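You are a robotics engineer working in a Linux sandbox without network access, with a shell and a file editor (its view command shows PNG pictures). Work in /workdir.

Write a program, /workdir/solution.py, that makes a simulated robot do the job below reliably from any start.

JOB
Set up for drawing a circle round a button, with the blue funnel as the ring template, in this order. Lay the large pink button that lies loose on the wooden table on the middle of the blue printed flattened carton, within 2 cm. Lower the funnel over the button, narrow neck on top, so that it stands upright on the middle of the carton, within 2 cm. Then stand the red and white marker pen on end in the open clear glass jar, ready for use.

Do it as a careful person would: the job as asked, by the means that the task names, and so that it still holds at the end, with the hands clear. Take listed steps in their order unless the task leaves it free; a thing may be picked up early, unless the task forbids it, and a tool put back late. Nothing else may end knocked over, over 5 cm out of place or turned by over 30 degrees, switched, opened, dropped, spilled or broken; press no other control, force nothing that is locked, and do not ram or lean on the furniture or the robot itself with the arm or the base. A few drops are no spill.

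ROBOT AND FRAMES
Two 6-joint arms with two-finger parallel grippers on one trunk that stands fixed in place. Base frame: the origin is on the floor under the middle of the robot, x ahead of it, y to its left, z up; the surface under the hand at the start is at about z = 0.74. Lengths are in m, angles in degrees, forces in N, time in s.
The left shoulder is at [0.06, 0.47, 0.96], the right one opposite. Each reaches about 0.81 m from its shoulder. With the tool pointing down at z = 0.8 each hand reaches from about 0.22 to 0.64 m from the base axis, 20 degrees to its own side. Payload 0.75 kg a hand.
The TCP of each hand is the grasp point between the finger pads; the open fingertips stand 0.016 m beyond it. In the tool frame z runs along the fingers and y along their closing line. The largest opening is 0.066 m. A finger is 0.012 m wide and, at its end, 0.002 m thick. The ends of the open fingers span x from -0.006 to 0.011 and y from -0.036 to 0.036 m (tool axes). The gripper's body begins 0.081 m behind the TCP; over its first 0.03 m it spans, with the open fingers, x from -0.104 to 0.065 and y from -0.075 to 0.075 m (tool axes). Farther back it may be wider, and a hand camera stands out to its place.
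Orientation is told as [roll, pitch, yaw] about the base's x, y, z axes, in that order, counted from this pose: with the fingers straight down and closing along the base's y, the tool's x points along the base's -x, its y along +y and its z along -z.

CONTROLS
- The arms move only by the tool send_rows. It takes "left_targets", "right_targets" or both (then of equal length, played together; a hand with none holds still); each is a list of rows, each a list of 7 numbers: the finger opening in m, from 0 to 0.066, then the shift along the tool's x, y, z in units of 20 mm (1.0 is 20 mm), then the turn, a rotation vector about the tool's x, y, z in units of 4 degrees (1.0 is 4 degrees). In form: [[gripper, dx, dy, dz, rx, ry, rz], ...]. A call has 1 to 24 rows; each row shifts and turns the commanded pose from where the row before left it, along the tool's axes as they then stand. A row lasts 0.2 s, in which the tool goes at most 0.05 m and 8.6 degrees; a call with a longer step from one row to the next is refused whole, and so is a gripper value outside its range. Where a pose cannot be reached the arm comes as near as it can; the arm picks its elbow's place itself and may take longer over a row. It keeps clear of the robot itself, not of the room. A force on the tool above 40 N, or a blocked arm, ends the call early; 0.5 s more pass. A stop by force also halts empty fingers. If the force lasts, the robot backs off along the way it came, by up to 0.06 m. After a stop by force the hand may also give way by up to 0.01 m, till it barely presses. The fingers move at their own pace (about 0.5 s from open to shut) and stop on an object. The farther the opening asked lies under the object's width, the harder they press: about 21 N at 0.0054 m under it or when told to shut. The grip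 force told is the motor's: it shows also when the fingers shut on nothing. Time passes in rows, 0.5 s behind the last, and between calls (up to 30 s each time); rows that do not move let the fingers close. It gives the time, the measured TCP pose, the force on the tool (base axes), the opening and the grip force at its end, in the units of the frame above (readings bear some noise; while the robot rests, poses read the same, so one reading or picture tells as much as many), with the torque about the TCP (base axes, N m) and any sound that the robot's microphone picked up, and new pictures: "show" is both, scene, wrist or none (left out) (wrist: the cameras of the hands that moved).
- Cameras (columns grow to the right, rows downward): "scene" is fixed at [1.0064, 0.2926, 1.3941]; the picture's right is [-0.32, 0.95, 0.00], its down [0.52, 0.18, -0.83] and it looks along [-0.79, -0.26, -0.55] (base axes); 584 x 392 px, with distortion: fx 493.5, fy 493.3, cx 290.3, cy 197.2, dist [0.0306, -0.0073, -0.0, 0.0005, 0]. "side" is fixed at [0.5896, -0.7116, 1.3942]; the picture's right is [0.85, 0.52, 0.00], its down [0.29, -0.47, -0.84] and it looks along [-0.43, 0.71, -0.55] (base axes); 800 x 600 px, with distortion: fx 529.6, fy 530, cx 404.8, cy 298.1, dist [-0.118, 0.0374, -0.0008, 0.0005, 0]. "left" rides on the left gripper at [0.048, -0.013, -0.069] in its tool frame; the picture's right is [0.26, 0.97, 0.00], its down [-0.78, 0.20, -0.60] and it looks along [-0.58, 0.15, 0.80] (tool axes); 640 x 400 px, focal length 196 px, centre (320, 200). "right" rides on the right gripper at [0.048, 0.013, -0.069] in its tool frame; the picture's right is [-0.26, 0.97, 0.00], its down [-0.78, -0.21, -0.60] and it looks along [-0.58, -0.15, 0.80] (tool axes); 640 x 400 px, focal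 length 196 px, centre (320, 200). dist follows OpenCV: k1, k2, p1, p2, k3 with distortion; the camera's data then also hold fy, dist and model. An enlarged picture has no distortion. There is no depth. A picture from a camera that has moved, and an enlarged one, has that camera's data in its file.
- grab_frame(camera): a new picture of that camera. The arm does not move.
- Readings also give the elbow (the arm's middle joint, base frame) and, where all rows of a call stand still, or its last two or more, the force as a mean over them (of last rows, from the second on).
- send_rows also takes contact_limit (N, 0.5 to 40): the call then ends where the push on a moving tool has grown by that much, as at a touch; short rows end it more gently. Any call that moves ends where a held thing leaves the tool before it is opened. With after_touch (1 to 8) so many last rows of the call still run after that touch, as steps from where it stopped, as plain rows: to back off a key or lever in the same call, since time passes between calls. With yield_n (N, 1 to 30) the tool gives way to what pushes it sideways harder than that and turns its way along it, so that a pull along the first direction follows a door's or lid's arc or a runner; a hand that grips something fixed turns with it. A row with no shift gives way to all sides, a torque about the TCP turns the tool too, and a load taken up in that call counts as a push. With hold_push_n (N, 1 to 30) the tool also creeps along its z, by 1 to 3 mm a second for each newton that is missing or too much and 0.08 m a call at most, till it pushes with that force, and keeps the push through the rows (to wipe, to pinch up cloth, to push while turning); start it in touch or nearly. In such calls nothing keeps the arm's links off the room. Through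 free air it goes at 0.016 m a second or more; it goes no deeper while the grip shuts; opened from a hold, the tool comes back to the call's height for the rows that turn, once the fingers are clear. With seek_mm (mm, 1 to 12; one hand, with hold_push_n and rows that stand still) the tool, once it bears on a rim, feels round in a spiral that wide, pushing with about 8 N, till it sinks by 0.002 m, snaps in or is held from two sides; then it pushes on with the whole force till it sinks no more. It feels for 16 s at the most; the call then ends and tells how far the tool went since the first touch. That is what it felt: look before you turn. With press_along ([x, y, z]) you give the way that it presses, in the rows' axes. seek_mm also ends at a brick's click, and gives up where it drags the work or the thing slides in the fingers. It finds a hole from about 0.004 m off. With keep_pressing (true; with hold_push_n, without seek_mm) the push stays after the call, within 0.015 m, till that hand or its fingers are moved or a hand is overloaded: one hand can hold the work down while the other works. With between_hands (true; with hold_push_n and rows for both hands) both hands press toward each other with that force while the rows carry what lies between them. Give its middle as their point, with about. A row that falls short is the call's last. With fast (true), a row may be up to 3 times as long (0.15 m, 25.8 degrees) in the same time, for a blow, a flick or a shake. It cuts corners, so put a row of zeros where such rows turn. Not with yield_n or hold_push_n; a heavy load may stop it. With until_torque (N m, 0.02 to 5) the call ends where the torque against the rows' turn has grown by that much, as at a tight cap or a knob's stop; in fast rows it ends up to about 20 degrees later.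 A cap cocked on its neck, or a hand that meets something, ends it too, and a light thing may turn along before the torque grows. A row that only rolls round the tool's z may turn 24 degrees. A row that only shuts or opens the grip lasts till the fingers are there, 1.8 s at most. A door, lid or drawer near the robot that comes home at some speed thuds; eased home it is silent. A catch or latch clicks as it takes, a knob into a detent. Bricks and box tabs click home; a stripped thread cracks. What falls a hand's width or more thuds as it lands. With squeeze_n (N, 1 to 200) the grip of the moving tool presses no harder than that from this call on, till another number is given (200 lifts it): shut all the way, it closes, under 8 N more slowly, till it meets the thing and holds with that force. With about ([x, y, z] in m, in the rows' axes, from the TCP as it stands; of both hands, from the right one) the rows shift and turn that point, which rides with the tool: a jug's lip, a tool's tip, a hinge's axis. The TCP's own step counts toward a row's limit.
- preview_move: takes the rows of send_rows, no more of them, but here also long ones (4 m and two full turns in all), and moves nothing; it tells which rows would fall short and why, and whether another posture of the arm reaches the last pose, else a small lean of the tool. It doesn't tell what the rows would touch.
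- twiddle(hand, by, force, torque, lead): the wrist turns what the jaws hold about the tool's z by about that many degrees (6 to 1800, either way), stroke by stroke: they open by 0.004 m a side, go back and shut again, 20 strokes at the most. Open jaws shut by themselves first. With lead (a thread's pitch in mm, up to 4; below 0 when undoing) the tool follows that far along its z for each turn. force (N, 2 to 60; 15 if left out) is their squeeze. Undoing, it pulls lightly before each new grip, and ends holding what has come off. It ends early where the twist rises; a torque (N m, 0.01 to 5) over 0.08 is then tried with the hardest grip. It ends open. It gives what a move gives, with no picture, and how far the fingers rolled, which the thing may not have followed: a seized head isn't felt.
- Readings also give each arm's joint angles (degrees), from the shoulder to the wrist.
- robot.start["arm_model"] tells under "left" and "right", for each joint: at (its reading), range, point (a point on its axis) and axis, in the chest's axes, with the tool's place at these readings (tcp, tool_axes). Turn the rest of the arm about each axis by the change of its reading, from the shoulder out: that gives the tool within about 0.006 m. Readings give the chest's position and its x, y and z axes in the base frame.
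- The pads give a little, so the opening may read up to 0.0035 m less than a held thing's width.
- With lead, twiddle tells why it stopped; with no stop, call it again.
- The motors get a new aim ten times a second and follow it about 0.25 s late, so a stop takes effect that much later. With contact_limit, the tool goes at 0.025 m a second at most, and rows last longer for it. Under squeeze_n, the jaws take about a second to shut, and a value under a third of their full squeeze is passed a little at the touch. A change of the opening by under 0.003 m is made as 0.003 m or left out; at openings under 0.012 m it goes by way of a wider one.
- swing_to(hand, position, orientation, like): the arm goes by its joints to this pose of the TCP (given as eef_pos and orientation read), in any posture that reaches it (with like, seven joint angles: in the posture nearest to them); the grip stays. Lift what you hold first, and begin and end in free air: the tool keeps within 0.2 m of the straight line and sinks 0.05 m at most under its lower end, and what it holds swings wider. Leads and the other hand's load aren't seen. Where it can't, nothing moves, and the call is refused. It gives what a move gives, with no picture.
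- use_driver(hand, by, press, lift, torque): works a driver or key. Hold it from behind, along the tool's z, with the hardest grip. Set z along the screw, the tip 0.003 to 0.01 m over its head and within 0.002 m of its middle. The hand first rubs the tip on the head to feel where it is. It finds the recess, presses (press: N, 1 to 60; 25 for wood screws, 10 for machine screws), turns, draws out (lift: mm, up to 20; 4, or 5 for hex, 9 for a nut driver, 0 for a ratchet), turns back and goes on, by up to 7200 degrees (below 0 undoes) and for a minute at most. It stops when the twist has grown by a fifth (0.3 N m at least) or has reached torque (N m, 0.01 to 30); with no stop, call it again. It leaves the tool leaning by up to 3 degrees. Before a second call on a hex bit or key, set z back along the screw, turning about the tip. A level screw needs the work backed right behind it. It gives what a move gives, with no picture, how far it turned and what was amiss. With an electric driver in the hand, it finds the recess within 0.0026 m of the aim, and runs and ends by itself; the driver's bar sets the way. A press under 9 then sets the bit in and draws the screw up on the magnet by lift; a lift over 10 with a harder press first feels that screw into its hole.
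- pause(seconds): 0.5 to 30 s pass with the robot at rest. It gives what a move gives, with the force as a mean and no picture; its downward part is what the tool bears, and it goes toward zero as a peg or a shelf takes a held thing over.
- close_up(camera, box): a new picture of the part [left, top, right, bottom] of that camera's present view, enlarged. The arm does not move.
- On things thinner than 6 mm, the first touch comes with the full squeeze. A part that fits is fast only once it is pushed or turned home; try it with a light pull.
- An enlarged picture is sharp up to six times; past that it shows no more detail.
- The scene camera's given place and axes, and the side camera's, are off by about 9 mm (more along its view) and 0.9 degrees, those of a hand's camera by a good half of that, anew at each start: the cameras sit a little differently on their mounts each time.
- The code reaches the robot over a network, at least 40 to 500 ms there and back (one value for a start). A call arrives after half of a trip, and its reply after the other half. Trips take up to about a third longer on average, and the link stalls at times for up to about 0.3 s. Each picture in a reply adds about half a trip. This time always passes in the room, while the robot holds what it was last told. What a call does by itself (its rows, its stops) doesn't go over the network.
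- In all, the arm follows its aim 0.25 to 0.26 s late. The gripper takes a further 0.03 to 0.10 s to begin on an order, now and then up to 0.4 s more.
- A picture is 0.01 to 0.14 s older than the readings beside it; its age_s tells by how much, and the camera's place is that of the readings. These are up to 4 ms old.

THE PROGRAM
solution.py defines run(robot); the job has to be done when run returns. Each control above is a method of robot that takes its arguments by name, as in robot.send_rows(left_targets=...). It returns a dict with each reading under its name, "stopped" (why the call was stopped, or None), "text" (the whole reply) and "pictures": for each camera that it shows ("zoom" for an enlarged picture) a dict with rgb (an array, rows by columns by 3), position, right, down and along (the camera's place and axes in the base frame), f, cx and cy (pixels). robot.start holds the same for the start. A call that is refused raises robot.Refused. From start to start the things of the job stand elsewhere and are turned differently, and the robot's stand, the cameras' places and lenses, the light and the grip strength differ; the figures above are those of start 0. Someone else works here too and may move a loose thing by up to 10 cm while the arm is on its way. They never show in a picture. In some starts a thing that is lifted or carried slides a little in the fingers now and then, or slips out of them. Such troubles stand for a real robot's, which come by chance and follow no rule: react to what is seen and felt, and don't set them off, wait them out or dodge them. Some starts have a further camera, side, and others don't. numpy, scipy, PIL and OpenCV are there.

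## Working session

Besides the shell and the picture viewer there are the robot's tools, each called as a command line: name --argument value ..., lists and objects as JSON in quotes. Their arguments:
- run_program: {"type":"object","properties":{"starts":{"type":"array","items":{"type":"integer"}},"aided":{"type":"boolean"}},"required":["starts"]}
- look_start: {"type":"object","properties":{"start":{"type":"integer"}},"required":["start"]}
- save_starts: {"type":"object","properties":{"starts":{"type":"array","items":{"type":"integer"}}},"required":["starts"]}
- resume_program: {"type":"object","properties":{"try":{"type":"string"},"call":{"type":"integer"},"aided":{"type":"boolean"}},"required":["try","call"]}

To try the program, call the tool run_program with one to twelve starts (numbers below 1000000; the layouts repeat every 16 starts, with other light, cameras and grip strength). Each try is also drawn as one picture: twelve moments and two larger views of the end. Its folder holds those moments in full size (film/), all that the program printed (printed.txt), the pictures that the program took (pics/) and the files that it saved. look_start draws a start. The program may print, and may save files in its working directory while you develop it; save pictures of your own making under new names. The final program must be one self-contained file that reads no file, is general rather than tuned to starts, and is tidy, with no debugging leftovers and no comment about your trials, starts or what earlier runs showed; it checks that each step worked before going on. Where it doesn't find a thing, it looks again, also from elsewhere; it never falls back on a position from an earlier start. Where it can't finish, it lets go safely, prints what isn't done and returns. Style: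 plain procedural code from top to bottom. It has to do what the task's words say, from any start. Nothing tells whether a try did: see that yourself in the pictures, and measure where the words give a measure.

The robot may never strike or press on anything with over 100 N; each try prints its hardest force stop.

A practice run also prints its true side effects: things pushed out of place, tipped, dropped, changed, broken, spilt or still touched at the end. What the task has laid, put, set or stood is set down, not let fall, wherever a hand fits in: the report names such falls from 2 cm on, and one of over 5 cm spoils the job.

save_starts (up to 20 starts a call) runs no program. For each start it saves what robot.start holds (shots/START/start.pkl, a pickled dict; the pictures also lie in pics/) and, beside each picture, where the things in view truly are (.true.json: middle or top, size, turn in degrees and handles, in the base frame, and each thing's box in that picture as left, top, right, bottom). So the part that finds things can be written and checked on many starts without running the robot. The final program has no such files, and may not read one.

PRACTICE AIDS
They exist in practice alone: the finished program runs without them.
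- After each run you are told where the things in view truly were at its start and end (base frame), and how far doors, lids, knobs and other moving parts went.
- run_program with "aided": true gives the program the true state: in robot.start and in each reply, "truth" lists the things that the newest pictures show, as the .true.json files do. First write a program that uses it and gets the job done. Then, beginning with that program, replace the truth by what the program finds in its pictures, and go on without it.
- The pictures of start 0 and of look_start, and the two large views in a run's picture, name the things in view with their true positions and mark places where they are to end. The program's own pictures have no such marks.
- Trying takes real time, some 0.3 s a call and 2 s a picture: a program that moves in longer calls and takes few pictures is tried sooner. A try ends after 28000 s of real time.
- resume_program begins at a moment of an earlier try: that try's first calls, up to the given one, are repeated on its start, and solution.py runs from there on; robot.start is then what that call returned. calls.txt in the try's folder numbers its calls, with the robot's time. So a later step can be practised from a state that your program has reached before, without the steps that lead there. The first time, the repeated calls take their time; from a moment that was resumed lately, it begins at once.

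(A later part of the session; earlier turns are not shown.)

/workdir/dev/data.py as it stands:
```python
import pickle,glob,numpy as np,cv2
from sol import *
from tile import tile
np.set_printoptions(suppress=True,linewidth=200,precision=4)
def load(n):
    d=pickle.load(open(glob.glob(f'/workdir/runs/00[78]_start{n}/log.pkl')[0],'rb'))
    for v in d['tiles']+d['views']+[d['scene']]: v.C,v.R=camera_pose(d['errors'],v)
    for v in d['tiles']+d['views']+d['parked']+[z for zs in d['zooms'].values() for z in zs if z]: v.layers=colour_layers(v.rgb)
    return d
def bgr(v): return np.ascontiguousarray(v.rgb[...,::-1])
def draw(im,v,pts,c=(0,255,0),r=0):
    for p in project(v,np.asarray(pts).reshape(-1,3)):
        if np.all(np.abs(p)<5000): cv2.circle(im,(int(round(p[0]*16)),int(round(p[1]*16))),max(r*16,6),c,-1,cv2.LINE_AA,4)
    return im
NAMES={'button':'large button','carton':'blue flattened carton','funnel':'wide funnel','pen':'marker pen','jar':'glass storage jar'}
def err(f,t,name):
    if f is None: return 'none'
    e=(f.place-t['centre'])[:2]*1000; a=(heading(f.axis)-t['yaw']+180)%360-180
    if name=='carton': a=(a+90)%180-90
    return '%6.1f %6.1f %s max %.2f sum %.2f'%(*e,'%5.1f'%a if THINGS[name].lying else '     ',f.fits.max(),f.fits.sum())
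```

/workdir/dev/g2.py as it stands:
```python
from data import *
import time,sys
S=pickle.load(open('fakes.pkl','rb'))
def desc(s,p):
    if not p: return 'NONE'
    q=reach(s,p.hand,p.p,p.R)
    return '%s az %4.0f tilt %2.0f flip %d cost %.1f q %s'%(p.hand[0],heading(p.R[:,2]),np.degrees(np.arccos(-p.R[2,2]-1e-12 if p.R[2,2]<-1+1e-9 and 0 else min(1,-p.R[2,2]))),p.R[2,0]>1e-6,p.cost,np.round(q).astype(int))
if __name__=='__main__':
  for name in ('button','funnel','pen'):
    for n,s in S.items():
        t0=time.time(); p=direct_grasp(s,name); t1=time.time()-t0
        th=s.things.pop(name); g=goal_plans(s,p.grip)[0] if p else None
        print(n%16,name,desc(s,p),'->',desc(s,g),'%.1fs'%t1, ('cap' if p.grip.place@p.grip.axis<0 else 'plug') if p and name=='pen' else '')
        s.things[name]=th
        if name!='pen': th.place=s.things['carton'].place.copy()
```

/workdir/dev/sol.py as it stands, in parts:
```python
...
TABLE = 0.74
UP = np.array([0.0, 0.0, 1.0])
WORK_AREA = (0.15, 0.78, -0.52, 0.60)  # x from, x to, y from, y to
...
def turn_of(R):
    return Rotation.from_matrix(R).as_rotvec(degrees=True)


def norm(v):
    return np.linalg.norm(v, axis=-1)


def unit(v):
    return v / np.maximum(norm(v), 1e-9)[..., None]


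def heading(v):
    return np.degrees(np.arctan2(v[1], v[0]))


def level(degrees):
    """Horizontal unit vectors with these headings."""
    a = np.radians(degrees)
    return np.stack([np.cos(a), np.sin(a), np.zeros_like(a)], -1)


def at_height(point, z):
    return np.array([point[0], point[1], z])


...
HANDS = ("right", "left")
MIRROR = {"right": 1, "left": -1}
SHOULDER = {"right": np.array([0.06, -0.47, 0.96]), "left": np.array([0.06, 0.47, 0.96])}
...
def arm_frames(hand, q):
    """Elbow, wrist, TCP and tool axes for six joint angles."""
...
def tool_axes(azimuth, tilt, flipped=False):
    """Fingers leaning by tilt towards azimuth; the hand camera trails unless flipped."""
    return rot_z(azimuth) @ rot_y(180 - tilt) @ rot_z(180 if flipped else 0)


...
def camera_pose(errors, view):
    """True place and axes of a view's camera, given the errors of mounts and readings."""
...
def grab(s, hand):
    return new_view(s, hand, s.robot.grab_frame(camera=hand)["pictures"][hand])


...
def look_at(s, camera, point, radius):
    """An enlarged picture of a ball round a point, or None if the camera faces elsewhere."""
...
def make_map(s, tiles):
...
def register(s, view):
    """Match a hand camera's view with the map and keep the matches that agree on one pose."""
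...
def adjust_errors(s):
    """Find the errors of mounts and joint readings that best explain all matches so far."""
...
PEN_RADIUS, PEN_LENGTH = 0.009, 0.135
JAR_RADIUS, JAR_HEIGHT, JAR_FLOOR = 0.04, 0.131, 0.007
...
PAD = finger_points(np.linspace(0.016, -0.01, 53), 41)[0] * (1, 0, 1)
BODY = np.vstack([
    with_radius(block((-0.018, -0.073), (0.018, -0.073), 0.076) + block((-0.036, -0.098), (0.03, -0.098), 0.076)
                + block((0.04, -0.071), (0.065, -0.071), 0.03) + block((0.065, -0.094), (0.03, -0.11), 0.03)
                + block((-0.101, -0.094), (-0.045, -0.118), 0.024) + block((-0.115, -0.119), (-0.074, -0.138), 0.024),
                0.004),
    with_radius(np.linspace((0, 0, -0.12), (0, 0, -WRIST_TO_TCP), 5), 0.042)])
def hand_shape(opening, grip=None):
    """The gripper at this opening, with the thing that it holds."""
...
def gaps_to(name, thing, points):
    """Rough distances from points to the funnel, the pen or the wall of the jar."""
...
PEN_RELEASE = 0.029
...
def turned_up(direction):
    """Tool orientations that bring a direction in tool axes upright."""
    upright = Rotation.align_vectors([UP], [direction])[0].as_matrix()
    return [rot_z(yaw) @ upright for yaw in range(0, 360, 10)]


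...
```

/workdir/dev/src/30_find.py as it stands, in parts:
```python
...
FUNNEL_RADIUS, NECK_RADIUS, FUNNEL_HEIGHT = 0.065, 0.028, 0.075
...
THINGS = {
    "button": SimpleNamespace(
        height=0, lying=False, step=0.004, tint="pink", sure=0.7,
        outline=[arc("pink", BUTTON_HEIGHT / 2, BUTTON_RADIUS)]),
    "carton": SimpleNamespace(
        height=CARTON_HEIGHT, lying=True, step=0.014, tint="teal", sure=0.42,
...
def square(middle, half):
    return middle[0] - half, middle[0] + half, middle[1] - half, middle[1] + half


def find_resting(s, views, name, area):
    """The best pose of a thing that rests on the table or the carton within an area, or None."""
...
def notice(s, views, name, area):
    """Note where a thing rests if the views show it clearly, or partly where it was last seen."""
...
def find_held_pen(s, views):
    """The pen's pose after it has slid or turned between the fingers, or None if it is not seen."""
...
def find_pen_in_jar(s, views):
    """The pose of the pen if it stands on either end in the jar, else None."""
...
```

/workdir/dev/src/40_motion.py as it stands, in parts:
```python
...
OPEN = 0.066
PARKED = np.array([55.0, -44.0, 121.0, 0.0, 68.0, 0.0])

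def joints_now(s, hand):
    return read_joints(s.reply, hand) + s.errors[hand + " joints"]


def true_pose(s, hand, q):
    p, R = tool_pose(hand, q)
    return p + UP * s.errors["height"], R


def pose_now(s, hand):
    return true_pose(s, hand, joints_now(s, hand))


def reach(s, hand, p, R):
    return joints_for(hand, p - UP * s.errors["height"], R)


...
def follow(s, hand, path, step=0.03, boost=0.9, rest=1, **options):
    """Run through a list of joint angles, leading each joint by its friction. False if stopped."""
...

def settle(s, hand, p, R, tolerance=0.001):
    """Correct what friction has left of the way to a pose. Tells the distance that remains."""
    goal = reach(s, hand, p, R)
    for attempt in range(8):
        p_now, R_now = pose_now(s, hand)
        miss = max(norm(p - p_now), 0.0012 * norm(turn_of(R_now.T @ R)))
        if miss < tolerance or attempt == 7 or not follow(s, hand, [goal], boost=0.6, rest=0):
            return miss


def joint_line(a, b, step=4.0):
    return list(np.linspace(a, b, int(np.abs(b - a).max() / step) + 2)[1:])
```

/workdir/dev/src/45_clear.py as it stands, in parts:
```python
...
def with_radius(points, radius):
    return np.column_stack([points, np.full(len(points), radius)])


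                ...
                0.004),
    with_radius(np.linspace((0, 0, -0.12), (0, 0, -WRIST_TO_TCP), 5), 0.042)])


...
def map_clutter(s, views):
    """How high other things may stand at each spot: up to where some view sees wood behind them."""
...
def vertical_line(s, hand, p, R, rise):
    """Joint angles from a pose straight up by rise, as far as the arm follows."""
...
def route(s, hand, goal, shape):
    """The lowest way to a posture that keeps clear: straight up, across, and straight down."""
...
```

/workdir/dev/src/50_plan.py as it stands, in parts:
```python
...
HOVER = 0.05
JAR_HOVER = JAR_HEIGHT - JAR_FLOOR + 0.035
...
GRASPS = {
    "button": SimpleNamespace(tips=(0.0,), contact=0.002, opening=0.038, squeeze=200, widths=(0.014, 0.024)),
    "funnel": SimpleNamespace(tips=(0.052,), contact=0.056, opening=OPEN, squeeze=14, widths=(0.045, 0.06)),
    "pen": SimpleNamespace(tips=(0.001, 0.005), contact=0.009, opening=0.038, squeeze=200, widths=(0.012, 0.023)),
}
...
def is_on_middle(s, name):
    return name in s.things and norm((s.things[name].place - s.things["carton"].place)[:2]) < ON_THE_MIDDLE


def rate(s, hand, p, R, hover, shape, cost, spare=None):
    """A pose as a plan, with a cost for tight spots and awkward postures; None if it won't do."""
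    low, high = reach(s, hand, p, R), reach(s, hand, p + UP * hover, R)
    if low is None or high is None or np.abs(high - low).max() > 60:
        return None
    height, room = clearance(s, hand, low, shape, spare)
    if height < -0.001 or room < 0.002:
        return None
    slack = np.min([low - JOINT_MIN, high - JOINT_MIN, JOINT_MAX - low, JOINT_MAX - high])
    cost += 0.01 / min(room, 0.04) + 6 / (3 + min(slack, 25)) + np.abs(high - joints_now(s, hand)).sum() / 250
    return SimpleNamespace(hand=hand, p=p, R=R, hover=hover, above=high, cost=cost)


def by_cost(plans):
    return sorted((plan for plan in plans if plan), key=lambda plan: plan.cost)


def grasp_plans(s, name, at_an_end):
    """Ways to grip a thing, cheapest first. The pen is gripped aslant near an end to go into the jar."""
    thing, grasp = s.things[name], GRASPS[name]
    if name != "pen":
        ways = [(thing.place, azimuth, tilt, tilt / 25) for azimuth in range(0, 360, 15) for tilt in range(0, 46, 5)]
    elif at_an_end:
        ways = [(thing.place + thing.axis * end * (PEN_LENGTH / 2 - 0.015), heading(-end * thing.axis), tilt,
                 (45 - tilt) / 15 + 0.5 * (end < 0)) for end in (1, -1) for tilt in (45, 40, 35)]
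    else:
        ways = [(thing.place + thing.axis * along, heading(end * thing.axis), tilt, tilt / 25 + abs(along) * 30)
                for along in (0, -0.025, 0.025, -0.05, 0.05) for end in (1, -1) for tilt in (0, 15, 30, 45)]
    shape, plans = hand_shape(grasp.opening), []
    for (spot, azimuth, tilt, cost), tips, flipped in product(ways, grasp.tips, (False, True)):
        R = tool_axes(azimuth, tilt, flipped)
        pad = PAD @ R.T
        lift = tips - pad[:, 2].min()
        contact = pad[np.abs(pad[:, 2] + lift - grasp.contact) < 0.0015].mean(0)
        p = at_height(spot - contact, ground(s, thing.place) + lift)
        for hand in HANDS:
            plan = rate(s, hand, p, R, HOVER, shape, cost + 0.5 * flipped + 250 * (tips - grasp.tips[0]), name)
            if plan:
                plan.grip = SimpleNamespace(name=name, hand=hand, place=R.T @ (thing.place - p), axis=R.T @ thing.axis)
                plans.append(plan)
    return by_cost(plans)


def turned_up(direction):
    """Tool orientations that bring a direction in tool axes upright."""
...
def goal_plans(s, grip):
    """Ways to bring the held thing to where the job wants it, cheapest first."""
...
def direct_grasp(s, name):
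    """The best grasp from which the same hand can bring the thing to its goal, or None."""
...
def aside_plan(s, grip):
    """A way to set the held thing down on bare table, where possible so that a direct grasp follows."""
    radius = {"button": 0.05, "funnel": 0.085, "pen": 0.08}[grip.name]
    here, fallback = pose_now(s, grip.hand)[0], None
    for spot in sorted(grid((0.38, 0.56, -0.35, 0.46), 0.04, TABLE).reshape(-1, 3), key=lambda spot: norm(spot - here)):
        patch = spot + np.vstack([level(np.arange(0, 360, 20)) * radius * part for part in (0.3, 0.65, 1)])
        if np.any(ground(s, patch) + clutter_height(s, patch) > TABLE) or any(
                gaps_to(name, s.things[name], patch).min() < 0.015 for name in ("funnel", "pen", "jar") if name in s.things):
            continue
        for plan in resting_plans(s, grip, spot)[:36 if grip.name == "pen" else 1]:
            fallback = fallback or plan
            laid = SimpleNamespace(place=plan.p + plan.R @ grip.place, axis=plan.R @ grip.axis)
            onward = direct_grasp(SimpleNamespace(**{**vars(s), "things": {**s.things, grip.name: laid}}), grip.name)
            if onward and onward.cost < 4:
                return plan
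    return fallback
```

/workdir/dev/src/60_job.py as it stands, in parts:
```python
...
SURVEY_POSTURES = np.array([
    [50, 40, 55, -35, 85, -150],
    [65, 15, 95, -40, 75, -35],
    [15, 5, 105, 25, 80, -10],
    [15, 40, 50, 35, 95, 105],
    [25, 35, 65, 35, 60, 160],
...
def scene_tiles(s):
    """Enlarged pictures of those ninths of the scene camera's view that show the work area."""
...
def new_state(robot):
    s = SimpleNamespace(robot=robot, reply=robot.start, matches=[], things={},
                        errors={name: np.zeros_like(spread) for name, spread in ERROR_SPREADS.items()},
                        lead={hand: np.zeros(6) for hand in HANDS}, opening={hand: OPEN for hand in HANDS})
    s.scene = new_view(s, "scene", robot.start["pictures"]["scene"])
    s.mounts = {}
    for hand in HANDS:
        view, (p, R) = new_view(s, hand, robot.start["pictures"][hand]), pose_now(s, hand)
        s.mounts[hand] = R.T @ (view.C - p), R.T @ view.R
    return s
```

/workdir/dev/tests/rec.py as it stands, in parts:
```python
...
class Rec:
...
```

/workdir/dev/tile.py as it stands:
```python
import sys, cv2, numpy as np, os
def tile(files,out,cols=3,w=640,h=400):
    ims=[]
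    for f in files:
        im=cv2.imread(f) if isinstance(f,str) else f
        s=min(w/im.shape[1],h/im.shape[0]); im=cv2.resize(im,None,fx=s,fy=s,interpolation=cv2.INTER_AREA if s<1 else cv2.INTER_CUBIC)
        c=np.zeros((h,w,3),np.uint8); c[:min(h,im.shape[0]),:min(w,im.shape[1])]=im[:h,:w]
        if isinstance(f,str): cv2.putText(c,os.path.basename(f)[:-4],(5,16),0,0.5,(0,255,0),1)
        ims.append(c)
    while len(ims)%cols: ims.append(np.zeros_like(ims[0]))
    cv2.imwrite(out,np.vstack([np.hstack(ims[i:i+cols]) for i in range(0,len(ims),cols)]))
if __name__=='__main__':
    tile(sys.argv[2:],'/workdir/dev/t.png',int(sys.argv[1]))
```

```bash
cd /workdir/dev; cat > g3.py <<'E'
from data import *
jar=SimpleNamespace(place=np.array([0,0,TABLE]))
for end in (0.015,0.012):
 for tilt in (55,50,45,40,35,30):
  for fl in (False,True):
    R=tool_axes(0,tilt,fl); pad=PAD@R.T; lift=.001-pad[:,2].min(); m=np.abs(pad[:,2]+lift-.009)<.0015; contact=pad[m].mean(0)
    p=at_height(-contact,lift); centre=np.array([PEN_LENGTH/2-end,0,.009])
    grip=SimpleNamespace(name='pen',place=R.T@(centre-p),axis=R.T@np.array([-1,0,0.]))
    body=(BODY[:,:3]@R[2]-BODY[:,3]).min()+lift
    R2=turned_up(grip.axis)[0]; sh=hand_shape(PEN_RELEASE,grip); out=[]
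    for aside in (0,.004,.008,.012,.016):
        p2=jar.place+UP*(JAR_FLOOR+PEN_LENGTH/2)+level(heading(R2[:,2]))*aside-R2@grip.place
        out.append((gaps_to('jar',jar,p2+sh[:,:3]@R2.T)-sh[:,3]).min()*1000)
    print(end,tilt,fl,'body %.0f'%(body*1000),'contact %.0f..%.0f'%tuple(1000*(f(pad[m][:,0])-contact[0]) for f in (min,max)),np.round(out,1))
E
python3 g3.py
```

```text
0.015 55 False body 0 contact -17..11 [1.2 2.2 2.2 3.8 4.6]
0.015 55 True body -21 contact -18..14 [1.8 1.8 3.6 4.6 4.6]
0.015 50 False body 9 contact -14..10 [0.8 1.2 1.7 3.4 3.4]
0.015 50 True body -8 contact -19..13 [1.  1.2 3.1 3.6 3.6]
0.015 45 False body 18 contact -12..9 [-0.3 -0.3  1.3  1.5  1.6]
0.015 45 True body 5 contact -16..11 [0.6 0.7 2.7 2.8 2.8]
0.015 40 False body 27 contact -11..8 [-0.4 -1.1 -0.7 -0.5  0.7]
0.015 40 True body 18 contact -13..10 [-0.6  0.4  1.3  1.3  2.5]
0.015 35 False body 36 contact -10..8 [-0.9 -1.2 -1.3 -0.6 -1.7]
0.015 35 True body 30 contact -12..9 [-1.8 -0.5 -0.6  0.7  1. ]
0.015 30 False body 44 contact -9..7 [-0.9 -1.1 -1.3 -0.5 -1.7]
0.015 30 True body 43 contact -10..8 [-1.7 -0.3 -1.4 -1.  -1.1]
0.012 55 False body 0 contact -17..11 [2.7 3.4 5.2 5.2 5.2]
0.012 55 True body -21 contact -18..14 [2.8 4.8 4.8 4.9 5.8]
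0.012 50 False body 9 contact -14..10 [2.  3.1 4.2 4.2 4.9]
0.012 50 True body -8 contact -19..13 [2.4 4.  4.  4.6 5.7]
0.012 45 False body 18 contact -12..9 [0.9 2.7 2.7 3.2 4.5]
0.012 45 True body 5 contact -16..11 [2.  3.6 3.6 4.3 5.5]
0.012 40 False body 27 contact -11..8 [0.4 0.8 1.1 2.3 2.3]
0.012 40 True body 18 contact -13..10 [1.7 2.4 2.4 4.1 4.3]
0.012 35 False body 36 contact -10..8 [-0.3 -1.2 -0.1 -0.1  1. ]
0.012 35 True body 30 contact -12..9 [0.7 0.7 2.2 2.4 2.4]
0.012 30 False body 44 contact -9..7 [-0.9 -1.1 -1.3 -0.5 -1.7]
0.012 30 True body 43 contact -10..8 [-1.1  0.1  0.2  0.6  1.5]
```

```bash
cd /workdir/dev; python3 - <<'E'
p='src/50_plan.py'; t=open(p).read()
t=t.replace("(PEN_LENGTH / 2 - 0.015), heading(-end * thing.axis), tilt,\n                 (45 - tilt) / 15 + 0.5 * (end < 0)) for end in (1, -1) for tilt in (45, 40, 35)]",
"(PEN_LENGTH / 2 - 0.013), heading(-end * thing.axis), tilt,\n                 0.5 * (end < 0)) for end in (1, -1) for tilt in (50, 45, 40)]")
t=t.replace("room < 0.002:","room < (0.001 if hover == JAR_HOVER else 0.004):")
t=t.replace("0.01 / min(room, 0.04)","0.015 / (0.003 + min(room, 0.04))")
t=t.replace("onward.cost < 4","onward.cost < 2.5")
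open(p,'w').write(t)
p='src/45_clear.py'; t=open(p).read()
t=t.replace("                0.004),\n    with_radius(np.lin","                0.007),\n    with_radius(np.lin")
open(p,'w').write(t)
p='src/40_motion.py'; t=open(p).read()
t=t[:t.index('def settle')]+t[t.index('def joint_line'):]
t=t.replace('PARKED = np.array([55.0, -44.0, 121.0, 0.0, 68.0, 0.0])','PARKED = np.array([55.0, -44.0, 121.0, 0.0, 80.0, 0.0])')
open(p,'w').write(t)
E
cat > src/55_act.py <<'E'


# ---------------------------------------------------------------- picking and placing


class Trouble(Exception):
    """A step did not go as planned."""


def move(s, hand, path, **options):
    if not follow(s, hand, path, **options):
        raise Trouble(s.reply["stopped"])


def holds(s):
    """Whether the fingers still have the thing between them."""
    narrowest, widest = GRASPS[s.grip.name].widths
    return narrowest < s.reply[s.grip.hand + "_grip_width"] < widest


def set_fingers(s, hand, opening, **options):
    s.opening[hand] = opening
    s.reply = s.robot.send_rows(**{hand + "_targets": [[opening, 0, 0, 0, 0, 0, 0]] * 3}, **options)


def travel(s, hand, goal):
    if np.abs(goal - joints_now(s, hand)).max() < 0.5:
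        return
    grip = s.grip if s.grip and s.grip.hand == hand else None
    path = route(s, hand, goal, hand_shape(GRASPS[grip.name].opening if grip else s.opening[hand], grip))
    if path is None:
        raise Trouble(f"there is no clear way for the {hand} arm")
    move(s, hand, path, step=0.02 if grip else 0.03, rest=2)
    if grip and not holds(s):
        raise Trouble(f"the {grip.name} slipped out")


def watch(s, hand, point):
    """Draw an idle hand back to where its camera looks at a point."""
    q = PARKED.copy()
    q[0] = MIRROR[hand] * heading(point - SHOULDER[hand])
    q[4] = np.degrees(np.arccos(unit(point - arm_frames(hand, q)[1])[2])) - q[1] - q[2]
    if np.abs(q - joints_now(s, hand)).max() > 8:
        travel(s, hand, q)


def look(s, point, radius):
    views = [look_at(s, camera, point, radius) for camera in ("scene",) + HANDS]
    return [view for view in views if view]


def look_again(s, names, views=()):
    """Bring the places of things up to date, looking closer where needed. Tells which were not seen."""
    unseen = []
    for name in names:
        place = s.things[name].place
        area = square(place, 0.2 if name == "pen" else 0.14)
        if not notice(s, views, name, area) and not notice(s, look(s, place + UP * 0.03, 0.16), name, area):
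            unseen.append(name)
    return unseen


def things_near(s, point):
    return [name for name, thing in s.things.items() if name != "button" and norm((thing.place - point)[:2]) < 0.3]


def approach(s, plan_of, check):
    """Hover over the planned pose and look again, until the plan agrees with what is seen."""
    plan = plan_of()
    for _ in range(6):
        if plan is None:
            raise Trouble("no arm can reach the place")
        watch(s, next(hand for hand in HANDS if hand != plan.hand), plan.p)
        if not s.grip:
            set_fingers(s, plan.hand, plan.opening)
        travel(s, plan.hand, plan.above)
        check(plan)
        before, plan = plan, plan_of()
        if plan and norm(plan.p - before.p) < 0.008 and norm(turn_of(plan.R.T @ before.R)) < 4:
            return plan
    raise Trouble("the place keeps changing")


def lower(s, plan, beyond):
    """Go down from hovering in short, guarded steps. Tells how far above the plan's pose the hand ends."""
    hand = plan.hand
    heights = [*np.arange(plan.hover - 0.008, 0.035, -0.03), 0.03, 0.02, 0.012, 0.005, -beyond]
    for k, height in enumerate(heights):
        path = [reach(s, hand, plan.p + UP * height, plan.R)]
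        guard = {"contact_limit": 12} if k else {}
        moved = follow(s, hand, path, step=0.005, rest=0, **guard)
        if s.grip and not holds(s):
            raise Trouble(f"the {s.grip.name} slipped out")
        left = pose_now(s, hand)[0][2] - plan.p[2]
        if left - height > (0.008 if moved else 0.004) and k:
            break
    return left


def rise(s, hand, height):
    path = vertical_line(s, hand, *pose_now(s, hand), height)[1:]
    if path:
        move(s, hand, path, step=0.01)


def pick_up(s, name):
    def plan_of():
        return direct_grasp(s, name) or next(iter(grasp_plans(s, name, False)), None)

    def check(plan):
        views = look(s, s.things[name].place + UP * 0.02, 0.18)
        if name in look_again(s, dict.fromkeys([name, *things_near(s, plan.p)]), views):
            raise Trouble(f"the {name} is not where it was")

    plan = approach(s, plan_of, check)
    if lower(s, plan, 0.002 if name == "button" else 0) > 0.004:
        raise Trouble(f"the fingers met something on their way to the {name}")
    set_fingers(s, plan.hand, 0, squeeze_n=GRASPS[name].squeeze)
    p, R = pose_now(s, plan.hand)
    thing = s.things.pop(name)
    place = R.T @ (thing.place - p)
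    s.grip = plan.grip
    s.grip.place = np.array([place[0], 0, place[2]])
    if not holds(s):
        raise Trouble(f"the fingers missed the {name}")
    rise(s, plan.hand, HOVER)


def let_go(s, plan):
    """Lower the held thing till it rests, open the fingers and lift them off."""
    grip, into_jar = s.grip, plan.hover == JAR_HOVER
    if lower(s, plan, 0.001) > 0.018:
        raise Trouble(f"the {grip.name} met something on its way down")
    p, R = pose_now(s, grip.hand)
    set_fingers(s, grip.hand, PEN_RELEASE if into_jar else GRASPS[grip.name].opening)
    s.grip = None
    s.pen_in_jar = into_jar
    if not into_jar:
        s.things[grip.name] = SimpleNamespace(place=p + R @ grip.place, axis=R @ grip.axis)
    rise(s, grip.hand, HOVER)


def put_down(s):
    """Bring the held thing to its goal, or else to a spot from where it can be taken up better."""
    grip = s.grip

    def plan_of():
        return next(iter(goal_plans(s, grip)), None) or aside_plan(s, grip)

    def check(plan):
        target = "jar" if grip.name == "pen" else "carton"
        views = look(s, plan.p, 0.2)
        if target in look_again(s, dict.fromkeys([target, *things_near(s, plan.p)]), views):
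            raise Trouble(f"the {target} is not where it was")
        if grip.name == "pen":
            p, R = pose_now(s, grip.hand)
            pen = find_held_pen(s, look(s, p + R @ grip.place, 0.1))
            if pen is None:
                raise Trouble("the pen is not seen in the hand")
            grip.place, grip.axis = R.T @ (pen.place - p), R.T @ pen.axis

    let_go(s, approach(s, plan_of, check))
E
python3 - <<'E'
p='/workdir/dev/src/50_plan.py'; t=open(p).read()
t=t.replace("                plans.append(plan)\n    return by_cost(plans)\n\n\ndef turned","                plan.opening = grasp.opening\n                plans.append(plan)\n    return by_cost(plans)\n\n\ndef turned")
open(p,'w').write(t)
p='/workdir/dev/src/60_job.py'; t=open(p).read()
t=t.replace("matches=[], things={},","matches=[], things={}, grip=None, pen_in_jar=False,")
t+='''

def survey(s):
    """Pictures from the scene camera and from both hands in their survey postures."""
    tiles = scene_tiles(s)
    views = []
    for hand in HANDS:
        for q in SURVEY_POSTURES:
            move(s, hand, joint_line(joints_now(s, hand), q), rest=2)
            views.append(grab(s, hand))
        move(s, hand, joint_line(joints_now(s, hand), PARKED))
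    return tiles, views


def get_ready(s):
    """Calibrate cameras and arms, find the things and map what else stands about."""
    for hand in HANDS:
        move(s, hand, joint_line(joints_now(s, hand), PARKED))
    tiles, views = survey(s)
    make_map(s, tiles)
    for view in views:
        register(s, view)
    if adjust_errors(s) > 0.002:
        raise Trouble("the cameras do not agree")
    views += tiles + [grab(s, hand) for hand in HANDS]
    for view in views + [s.scene]:
        view.C, view.R = camera_pose(s.errors, view)
    for name in THINGS:
        if not notice(s, views, name, WORK_AREA):
            search(s, name)
    map_clutter(s, views)


def search(s, name):
    """Look for a thing all over the table, first from where the cameras are, then from elsewhere."""
    s.things.pop(name, None)
    for thorough in (False, True):
        views = sum(survey(s), []) if thorough else scene_tiles(s) + [grab(s, hand) for hand in HANDS]
        found = find_resting(s, views, name, WORK_AREA)
        if found and notice(s, views + look(s, found.place + UP * 0.03, 0.13), name, square(found.place, 0.07)):
            return
    raise Trouble(f"the {name} is not to be seen")


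def locate(s, names):
    """Know afresh where these things are."""
    views = look(s, np.array([0.45, 0.05, TABLE]), 0.45)
    for name in names:
        if name not in s.things or look_again(s, [name], views):
            search(s, name)


def next_thing(s):
    """Look the table over and tell the first thing that is not yet where the job wants it."""
    locate(s, ["carton", "funnel", "jar"])
    if "button" not in s.things or norm(s.things["button"].place - s.things["funnel"].place) > FUNNEL_RADIUS:
        locate(s, ["button"])
    if s.pen_in_jar:
        s.pen_in_jar = find_pen_in_jar(s, look(s, s.things["jar"].place + UP * 0.07, 0.11)) is not None
    if not s.pen_in_jar:
        locate(s, ["pen"])
    for name in ("button", "funnel"):
        if not is_on_middle(s, name):
            return name
    return None if s.pen_in_jar else "pen"


def clear_hands(s):
    """Set down what is still held, and draw both hands back."""
    if s.grip and holds(s):
        plan = aside_plan(s, s.grip)
        travel(s, plan.hand, plan.above)
        let_go(s, plan)
    if s.grip:
        set_fingers(s, s.grip.hand, GRASPS[s.grip.name].opening)
        s.grip = None
    for hand in HANDS:
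        travel(s, hand, PARKED)


def run(robot):
    s = new_state(robot)
    get_ready(s)
    for _ in range(14):
        name = next_thing(s)
        if name is None:
            print("Done.")
            return
        try:
            pick_up(s, name)
            put_down(s)
        except Trouble as trouble:
            print(f"Trying again: {trouble}")
        clear_hands(s)
'''
open(p,'w').write(t)
p='/workdir/dev/src/30_find.py'; t=open(p).read()
a=t.index('    "button": SimpleNamespace('); b=t.index('    "carton": SimpleNamespace('); c=t.index('    "funnel": SimpleNamespace(')
t=t[:a]+t[b:c]+t[a:b]+t[c:]
open(p,'w').write(t)
E
cat > tests/job.py <<'E'
NAMES={'button':'large button','carton':'blue flattened carton','funnel':'wide funnel','pen':'marker pen','jar':'glass storage jar'}
DEV=SimpleNamespace(rec=None,last={},dump=[])
def _t(s): return '%5.0f #%d'%(s.reply['t'],len(DEV.rec.log)-1)
def _wrap(name,after=None,before=None):
    f=globals()[name]
    def g(*a,**k):
        if before: before(*a,**k)
        r=f(*a,**k)
        if after: after(r,*a,**k)
        return r
    globals()[name]=g
def _desc(p): return '%s p %s az %.0f tilt %.0f flip %d cost %.1f'%(p.hand,p.p,heading(p.R[:,2]),np.degrees(np.arccos(min(1,-p.R[2,2]))),p.R[2,0]>1e-6,p.cost)
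def _notice_b(s,views,name,area): DEV.last['before']=s.things.get(name)
def _notice(r,s,views,name,area):
    f=DEV.last['found']; b=DEV.last['before']
    moved=norm(f.place-b.place)*1000 if f and b else -1
    if views and (not r or moved>2.5 or moved<0 or f.fits.max()<THINGS[name].sure*1.15):
        print(_t(s),'  notice',name,r,f and f.place,'hd %.0f'%heading(f.axis) if f else '','moved %.1f'%moved,f and np.round(f.fits if len(views)<5 else f.fits.max(),2))
def _found(r,*a): DEV.last['found']=r
_wrap('find_resting',_found); _wrap('notice',_notice,_notice_b)
def _follow(r,s,hand,path,**k):
    if not r: print(_t(s),'  STOP',s.reply['stopped'],pose_now(s,hand)[0])
    if DEV.last.get('plan'):
        P=DEV.last['plan']; p,R=pose_now(s,hand); e=(p-P.p)*1000; g=true_pose(s,hand,path[-1])[0]
        DEV.last['trace'].append('%.0f:(%.1f %.1f %.1f|%.0f)'%((g[2]-P.p[2])*1000,e[0],e[1],(p-g)[2]*1000,s.reply[hand+'_ft_force'][2]))
_wrap('follow',_follow)
def _lower_b(s,plan,beyond): DEV.last['plan']=plan; DEV.last['trace']=[]; print(_t(s),'lower',_desc(plan))
def _lower(r,s,plan,beyond): DEV.last['plan']=None; print('      ',' '.join(DEV.last['trace']),'left %.1f'%(r*1000))
_wrap('lower',_lower,_lower_b)
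_wrap('set_fingers',lambda r,s,h,o,**k: (o==0 or s.grip) and print(_t(s),'  fingers',o,s.reply[h+'_grip_width'],s.reply[h+'_grip_force'],pose_now(s,h)[0]))
_wrap('next_thing',lambda r,s: print(_t(s),'NEXT',r,' '.join('%s %.1f'%(n,1000*norm((s.things[n].place-s.things['carton'].place)[:2])) for n in ('button','funnel'))))
_wrap('adjust_errors',lambda r,s: print('misfit %.4f matches %d height %.1f'%(r,len(s.matches),s.errors['height'][0]*1000)))
def _held(r,s,views):
    p,R=pose_now(s,s.grip.hand)
    print(_t(s),'  held pen',r and (R.T@(r.place-p)-s.grip.place)*1000,r and 'turn %.1f'%np.degrees(np.arcsin(np.cross(s.grip.axis,R.T@r.axis)[1])),r and np.round(r.fits,2))
_wrap('find_held_pen',_held)
_wrap('find_pen_in_jar',lambda r,s,v: print(_t(s),'  pen in jar',r and ((r.place-s.things['jar'].place)*1000,'lean %.0f'%np.degrees(np.arccos(abs(r.axis[2]))),np.round(r.fits,2))))
_wrap('search',before=lambda s,n: print(_t(s),'  SEARCH',n))
_run=run
def run(robot):
    DEV.rec=Rec(robot)
    try: _run(DEV.rec)
    finally: pickle.dump([(n,k,{a:b for a,b in r.items() if a!='pictures'}) for n,k,r in DEV.rec.log],open('log.pkl','wb'))
E
python3 build.py job; OMP_NUM_THREADS=1 python3 g2.py | grep pen
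```

```text
0 pen l az  106 tilt 40 flip 1 cost 2.9 q [ 62  57  66  -8  96 -11] -> l az   40 tilt 50 flip 0 cost 4.3 q [ 48   9 136 -66  57 136] 0.2s cap
1 pen NONE -> NONE 0.0s 
2 pen l az  -89 tilt 45 flip 1 cost 2.1 q [  0  31 137  79  46  18] -> l az   20 tilt 45 flip 0 cost 3.9 q [ 42  28 100 -60  46 103] 0.4s cap
3 pen NONE -> NONE 0.0s 
4 pen NONE -> NONE 0.0s 
5 pen l az  -77 tilt 45 flip 1 cost 2.6 q [-28  30 137  64  50  16] -> l az   20 tilt 45 flip 0 cost 3.9 q [ 34  18 116 -69  38 109] 0.3s plug
6 pen l az  163 tilt 45 flip 1 cost 4.1 q [ 33  64  54  11 106  14] -> l az   30 tilt 45 flip 0 cost 3.8 q [ 35  18 115 -64  45 113] 0.3s plug
7 pen NONE -> NONE 0.0s 
8 pen NONE -> NONE 0.0s 
9 pen l az -180 tilt 45 flip 1 cost 4.1 q [ 27  66  51  19 104  25] -> l az   20 tilt 45 flip 0 cost 3.7 q [ 47  11 129 -69  44 121] 0.3s cap
10 pen NONE -> NONE 0.0s 
11 pen l az   17 tilt 40 flip 0 cost 3.4 q [ 59  27 138 -85  39 155] -> l az   30 tilt 50 flip 1 cost 5.4 q [ 33  27 105 -70  47 -66] 0.1s plug
12 pen l az  -69 tilt 45 flip 1 cost 2.8 q [ -8  29 143  94  44  11] -> l az   30 tilt 45 flip 0 cost 4.0 q [ 23  22 109 -66  38 104] 0.3s plug
13 pen NONE -> NONE 0.0s 
14 pen NONE -> NONE 0.0s 
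15 pen l az   72 tilt 45 flip 1 cost 1.8 q [ 48  41 106 -42  66 -31] -> l az   20 tilt 45 flip 0 cost 3.9 q [ 39  28  99 -60  45 101] 0.6s cap
```

run_program --starts '[32,33,34]' --aided true

```text
start 32: the program crashed; ended at 218 s after 118 calls; force stops 0; side effects: large button was let fall 4 cm into its place; picture: runs/009_start32/film.png
truly, at the start (base frame, m): large button middle [0.535, -0.19, 0.742], turned -97.0 degrees; blue flattened carton middle [0.429, -0.008, 0.742], turned -172.0 degrees; wide funnel middle [0.268, -0.325, 0.777], turned 14.0 degrees; marker pen middle [0.27, 0.18, 0.749], turned -74.0 degrees; glass storage jar middle [0.367, 0.356, 0.806], turned 85.0 degrees
truly, at the end (base frame, m): large button middle [0.434, -0.04, 0.745], turned -80.0 degrees; blue flattened carton middle [0.429, -0.008, 0.742], turned -172.0 degrees; wide funnel middle [0.268, -0.325, 0.777], turned 14.0 degrees; marker pen middle [0.27, 0.18, 0.749], turned -74.0 degrees; glass storage jar middle [0.367, 0.356, 0.806], turned 85.0 degrees; zip bag middle [0.715, -0.005, 0.743]; bag of black cord ends middle [0.665, 0.121, 0.747], turned 90.0 degrees; bag of a few white buttons middle [0.731, -0.084, 0.743], turned 90.0 degrees; bag of black buttons middle [0.695, 0.072, 0.744], turned 90.0 degrees; bag of safety pins middle [0.606, 0.205, 0.747], turned 90.0 degrees; zip bag middle [0.72, 0.067, 0.747]; small button middle [0.754, -0.144, 0.741], turned 90.0 degrees; bag of white labels middle [0.629, 0.212, 0.751], turned 90.0 degrees; bag of cord locks middle [0.764, -0.002, 0.746], turned 90.0 degrees; zip bag middle [0.78, -0.062, 0.742]; bag of trouser hooks middle [0.704, 0.156, 0.75], turned 90.0 degrees
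5276 -0.1914  0.7882]
  163 #81   STOP stopped in row 3 (right hand): the force on the tool changed by as much as was asked; the commanded pose now lies on the row's line, as far along as the tool got [ 0.5293 -0.1903  0.7855]
       42:(-1.0 -0.2 -0.1|6) 30:(-2.4 -2.1 1.1|-2) 20:(-0.7 -1.0 8.4|-1) left 28.4
Trying again: the fingers met something on their way to the button
  174 #90   notice button True [ 0.5289 -0.1902  0.74  ] hd 0 moved 0.6 [0.75 0.65 0.  ]
  174 #93 NEXT button button 210.5 funnel 354.3
  190 #100 lower right p [ 0.53   -0.1893  0.7571] az 30 tilt 10 flip 0 cost 1.0
       42:(0.4 1.8 2.1|5) 30:(-0.0 1.6 -0.7|6) 20:(0.1 -0.5 -1.4|5) 12:(0.2 -0.4 -1.5|5) 5:(-0.3 -0.8 -1.8|5) -2:(0.5 -0.9 0.9|8) left -1.1
  199 #107   fingers 0 0.0192 31.9 [ 0.531  -0.1899  0.7556]
  208 #113 lower right p [ 0.4235 -0.0066  0.7611] az 50 tilt 10 flip 0 cost 0.7
  213 #116   STOP stopped in row 2 (right hand): the force on the tool changed by as much as was asked; the commanded pose now lies on the row's line, as far along as the tool got [ 0.4216 -0.0078  0.7837]
  214 #117   STOP stopped in row 3 (right hand): the force on the tool changed by as much as was asked; the commanded pose now lies on the row's line, as far along as the tool got [ 0.4234 -0.0075  0.7848]
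       42:(1.2 1.2 0.4|5) 30:(-1.7 -1.0 -0.6|6) 20:(-1.9 -1.3 2.5|-3) 12:(-0.1 -0.9 11.7|0) left 23.7
Trying again: the button met something on its way down
  218 #118   STOP stopped in row 10 (right hand): the held thing left the tool; the commanded pose is now the measured one [ 0.4298 -0.0598  0.814 ]
Traceback (most recent call last):
  File "solution.py", line 1164, in run
    try: _run(DEV.rec)
         ~~~~^^^^^^^^^
  File "solution.py", line 1110, in run
    clear_hands(s)
    ~~~~~~~~~~~^^^
  File "solution.py", line 1088, in clear_hands
    travel(s, plan.hand, plan.above)
    ~~~~~~^^^^^^^^^^^^^^^^^^^^^^^^^^
  File "solution.py", line 852, in travel
    move(s, hand, path, step=0.02 if grip else 0.03, rest=2)
    ~~~~^^^^^^^^^^^^^^^^^^^^^^^^^^^^^^^^^^^^^^^^^^^^^^^^^^^^
  File "solution.py", line 831, in move
    raise Trouble(s.reply["stopped"])
<run_path>.Trouble: stopped in row 10 (right hand): the held thing left the tool; the commanded pose is now the measured one

start 33: the program ran to its end; ended at 565 s after 373 calls; force stops 0; side effects: none; picture: runs/009_start33/film.png
truly, at the start (base frame, m): large button middle [0.59, -0.127, 0.742], turned 8.0 degrees; blue flattened carton middle [0.321, 0.015, 0.742], turned 35.0 degrees; wide funnel middle [0.264, -0.257, 0.777], turned -43.0 degrees; marker pen middle [0.259, 0.238, 0.749], turned 117.0 degrees; glass storage jar middle [0.365, 0.242, 0.806], turned -21.0 degrees; bag of safety pins middle [0.556, 0.205, 0.747], turned 90.0 degrees; bag of white labels middle [0.579, 0.212, 0.751], turned 90.0 degrees; bag of black cord ends middle [0.615, 0.121, 0.747], turned 90.0 degrees
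truly, at the end (base frame, m): large button middle [0.594, -0.126, 0.742], turned 4.0 degrees; blue flattened carton middle [0.321, 0.015, 0.742], turned 35.0 degrees; wide funnel middle [0.264, -0.257, 0.777], turned -43.0 degrees; marker pen middle [0.259, 0.238, 0.749], turned 117.0 degrees; glass storage jar middle [0.365, 0.242, 0.806], turned -21.0 degrees
] az 30 tilt 20 flip 0 cost 1.7
  456 #302   STOP stopped in row 3 (right hand): the force on the tool changed by as much as was asked; the commanded pose now lies on the row's line, as far along as the tool got [ 0.5971 -0.1311  0.7757]
  457 #303   STOP stopped in row 2 (right hand): the force on the tool changed by as much as was asked; the commanded pose now lies on the row's line, as far along as the tool got [ 0.6014 -0.1284  0.781 ]
       42:(-0.9 0.6 -0.7|-3) 30:(0.4 1.5 3.3|6) 20:(-2.7 -0.5 -2.0|-2) 12:(1.5 2.2 11.2|1) left 23.2
Trying again: the fingers met something on their way to the button
  470 #315 NEXT button button 307.5 funnel 279.6
  484 #322 lower right p [ 0.5998 -0.1306  0.7578] az 30 tilt 20 flip 0 cost 1.7
  487 #324   STOP stopped in row 3 (right hand): the force on the tool changed by as much as was asked; the commanded pose now lies on the row's line, as far along as the tool got [ 0.5967 -0.1325  0.7916]
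  489 #325   STOP stopped in row 4 (right hand): the force on the tool changed by as much as was asked; the commanded pose now lies on the row's line, as far along as the tool got [ 0.6016 -0.1293  0.7929]
       42:(-1.3 -0.6 -1.8|5) 30:(-3.1 -1.8 3.9|-2) 20:(1.8 1.4 15.1|-2) left 35.1
Trying again: the fingers met something on their way to the button
  500 #337 NEXT button button 307.5 funnel 279.6
  515 #344 lower right p [ 0.6001 -0.1301  0.7578] az 30 tilt 20 flip 0 cost 1.7
  520 #347   STOP stopped in row 3 (right hand): the force on the tool changed by as much as was asked; the commanded pose now lies on the row's line, as far along as the tool got [ 0.5972 -0.1315  0.774 ]
  521 #348   STOP stopped in row 2 (right hand): the force on the tool changed by as much as was asked; the commanded pose now lies on the row's line, as far along as the tool got [ 0.5986 -0.1309  0.775 ]
       42:(-0.0 0.1 -1.0|5) 30:(-0.4 0.9 -1.1|5) 20:(-2.9 -1.3 -3.8|-2) 12:(-1.5 -0.7 5.2|1) left 17.2
Trying again: the fingers met something on their way to the button
  533 #360 NEXT button button 307.5 funnel 279.4
  548 #367 lower right p [ 0.6    -0.1306  0.7578] az 30 tilt 20 flip 0 cost 1.7
  551 #369   STOP stopped in row 7 (right hand): the force on the tool changed by as much as was asked; the commanded pose now lies on the row's line, as far along as the tool got [ 0.5973 -0.131   0.7903]
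       42:(-0.7 -0.6 -1.6|-3) 30:(-2.6 -0.4 2.6|-0) 20:(1.8 2.4 10.3|4) left 30.3
Trying again: the fingers met something on their way to the button

start 34: the program ran to its end; ended at 619 s after 362 calls; force stops 0; side effects: none; picture: runs/009_start34/film.png
truly, at the start (base frame, m): large button middle [0.606, -0.117, 0.742], turned -159.0 degrees; blue flattened carton middle [0.383, 0.033, 0.742], turned 174.0 degrees; wide funnel middle [0.313, -0.257, 0.777], turned -166.0 degrees; marker pen middle [0.329, 0.271, 0.749], turned 92.0 degrees; glass storage jar middle [0.499, 0.233, 0.806], turned 93.0 degrees; bag of safety pins middle [0.606, 0.156, 0.747], turned 90.0 degrees; bag of white labels middle [0.629, 0.163, 0.751], turned 90.0 degrees
truly, at the end (base frame, m): large button middle [0.606, -0.117, 0.742], turned -159.0 degrees; blue flattened carton middle [0.383, 0.033, 0.742], turned 174.0 degrees; wide funnel middle [0.313, -0.257, 0.777], turned -166.0 degrees; marker pen middle [0.329, 0.271, 0.749], turned 92.0 degrees; glass storage jar middle [0.499, 0.233, 0.806], turned 93.0 degrees
9] az 30 tilt 25 flip 0 cost 1.9
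  500 #291   STOP stopped in row 3 (right hand): the force on the tool changed by as much as was asked; the commanded pose now lies on the row's line, as far along as the tool got [ 0.6068 -0.123   0.7733]
  501 #292   STOP stopped in row 2 (right hand): the force on the tool changed by as much as was asked; the commanded pose now lies on the row's line, as far along as the tool got [ 0.6077 -0.1217  0.7744]
       42:(0.6 -1.8 -0.8|4) 30:(-1.2 1.0 -0.9|5) 20:(-2.7 -0.7 -4.6|-2) 12:(-1.8 0.5 4.5|-1) left 16.5
Trying again: the fingers met something on their way to the button
  514 #304 NEXT button button 269.4 funnel 298.2
  530 #311 lower right p [ 0.6094 -0.1221  0.7579] az 30 tilt 25 flip 0 cost 1.9
  535 #313   STOP stopped in row 3 (right hand): the force on the tool changed by as much as was asked; the commanded pose now lies on the row's line, as far along as the tool got [ 0.6064 -0.1224  0.7851]
  536 #314   STOP stopped in row 3 (right hand): the force on the tool changed by as much as was asked; the commanded pose now lies on the row's line, as far along as the tool got [ 0.6093 -0.121   0.7865]
       42:(0.2 1.7 1.0|5) 30:(-2.9 -0.3 -2.8|-2) 20:(-0.0 1.1 8.6|-1) left 28.6
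Trying again: the fingers met something on their way to the button
  548 #326 NEXT button button 269.5 funnel 298.0
  565 #333 lower right p [ 0.6094 -0.1221  0.7579] az 30 tilt 25 flip 0 cost 1.9
  571 #336   STOP stopped in row 2 (right hand): the force on the tool changed by as much as was asked; the commanded pose now lies on the row's line, as far along as the tool got [ 0.6066 -0.1231  0.7789]
  572 #337   STOP stopped in row 3 (right hand): the force on the tool changed by as much as was asked; the commanded pose now lies on the row's line, as far along as the tool got [ 0.6077 -0.1218  0.7805]
       42:(1.7 0.4 1.4|5) 30:(-0.8 -0.2 -1.1|5) 20:(-2.8 -1.0 1.0|-4) 12:(-1.7 0.3 10.6|-0) left 22.6
Trying again: the fingers met something on their way to the button
  584 #349 NEXT button button 269.1 funnel 298.2
  601 #356 lower right p [ 0.6094 -0.1221  0.7579] az 30 tilt 25 flip 0 cost 1.9
  606 #359   STOP stopped in row 3 (right hand): the force on the tool changed by as much as was asked; the commanded pose now lies on the row's line, as far along as the tool got [ 0.6073 -0.1227  0.7826]
       42:(-0.4 -0.9 -2.5|-2) 30:(1.3 -0.0 3.8|4) 20:(-2.1 -0.6 4.8|-3) left 24.8
Trying again: the fingers met something on their way to the button
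```

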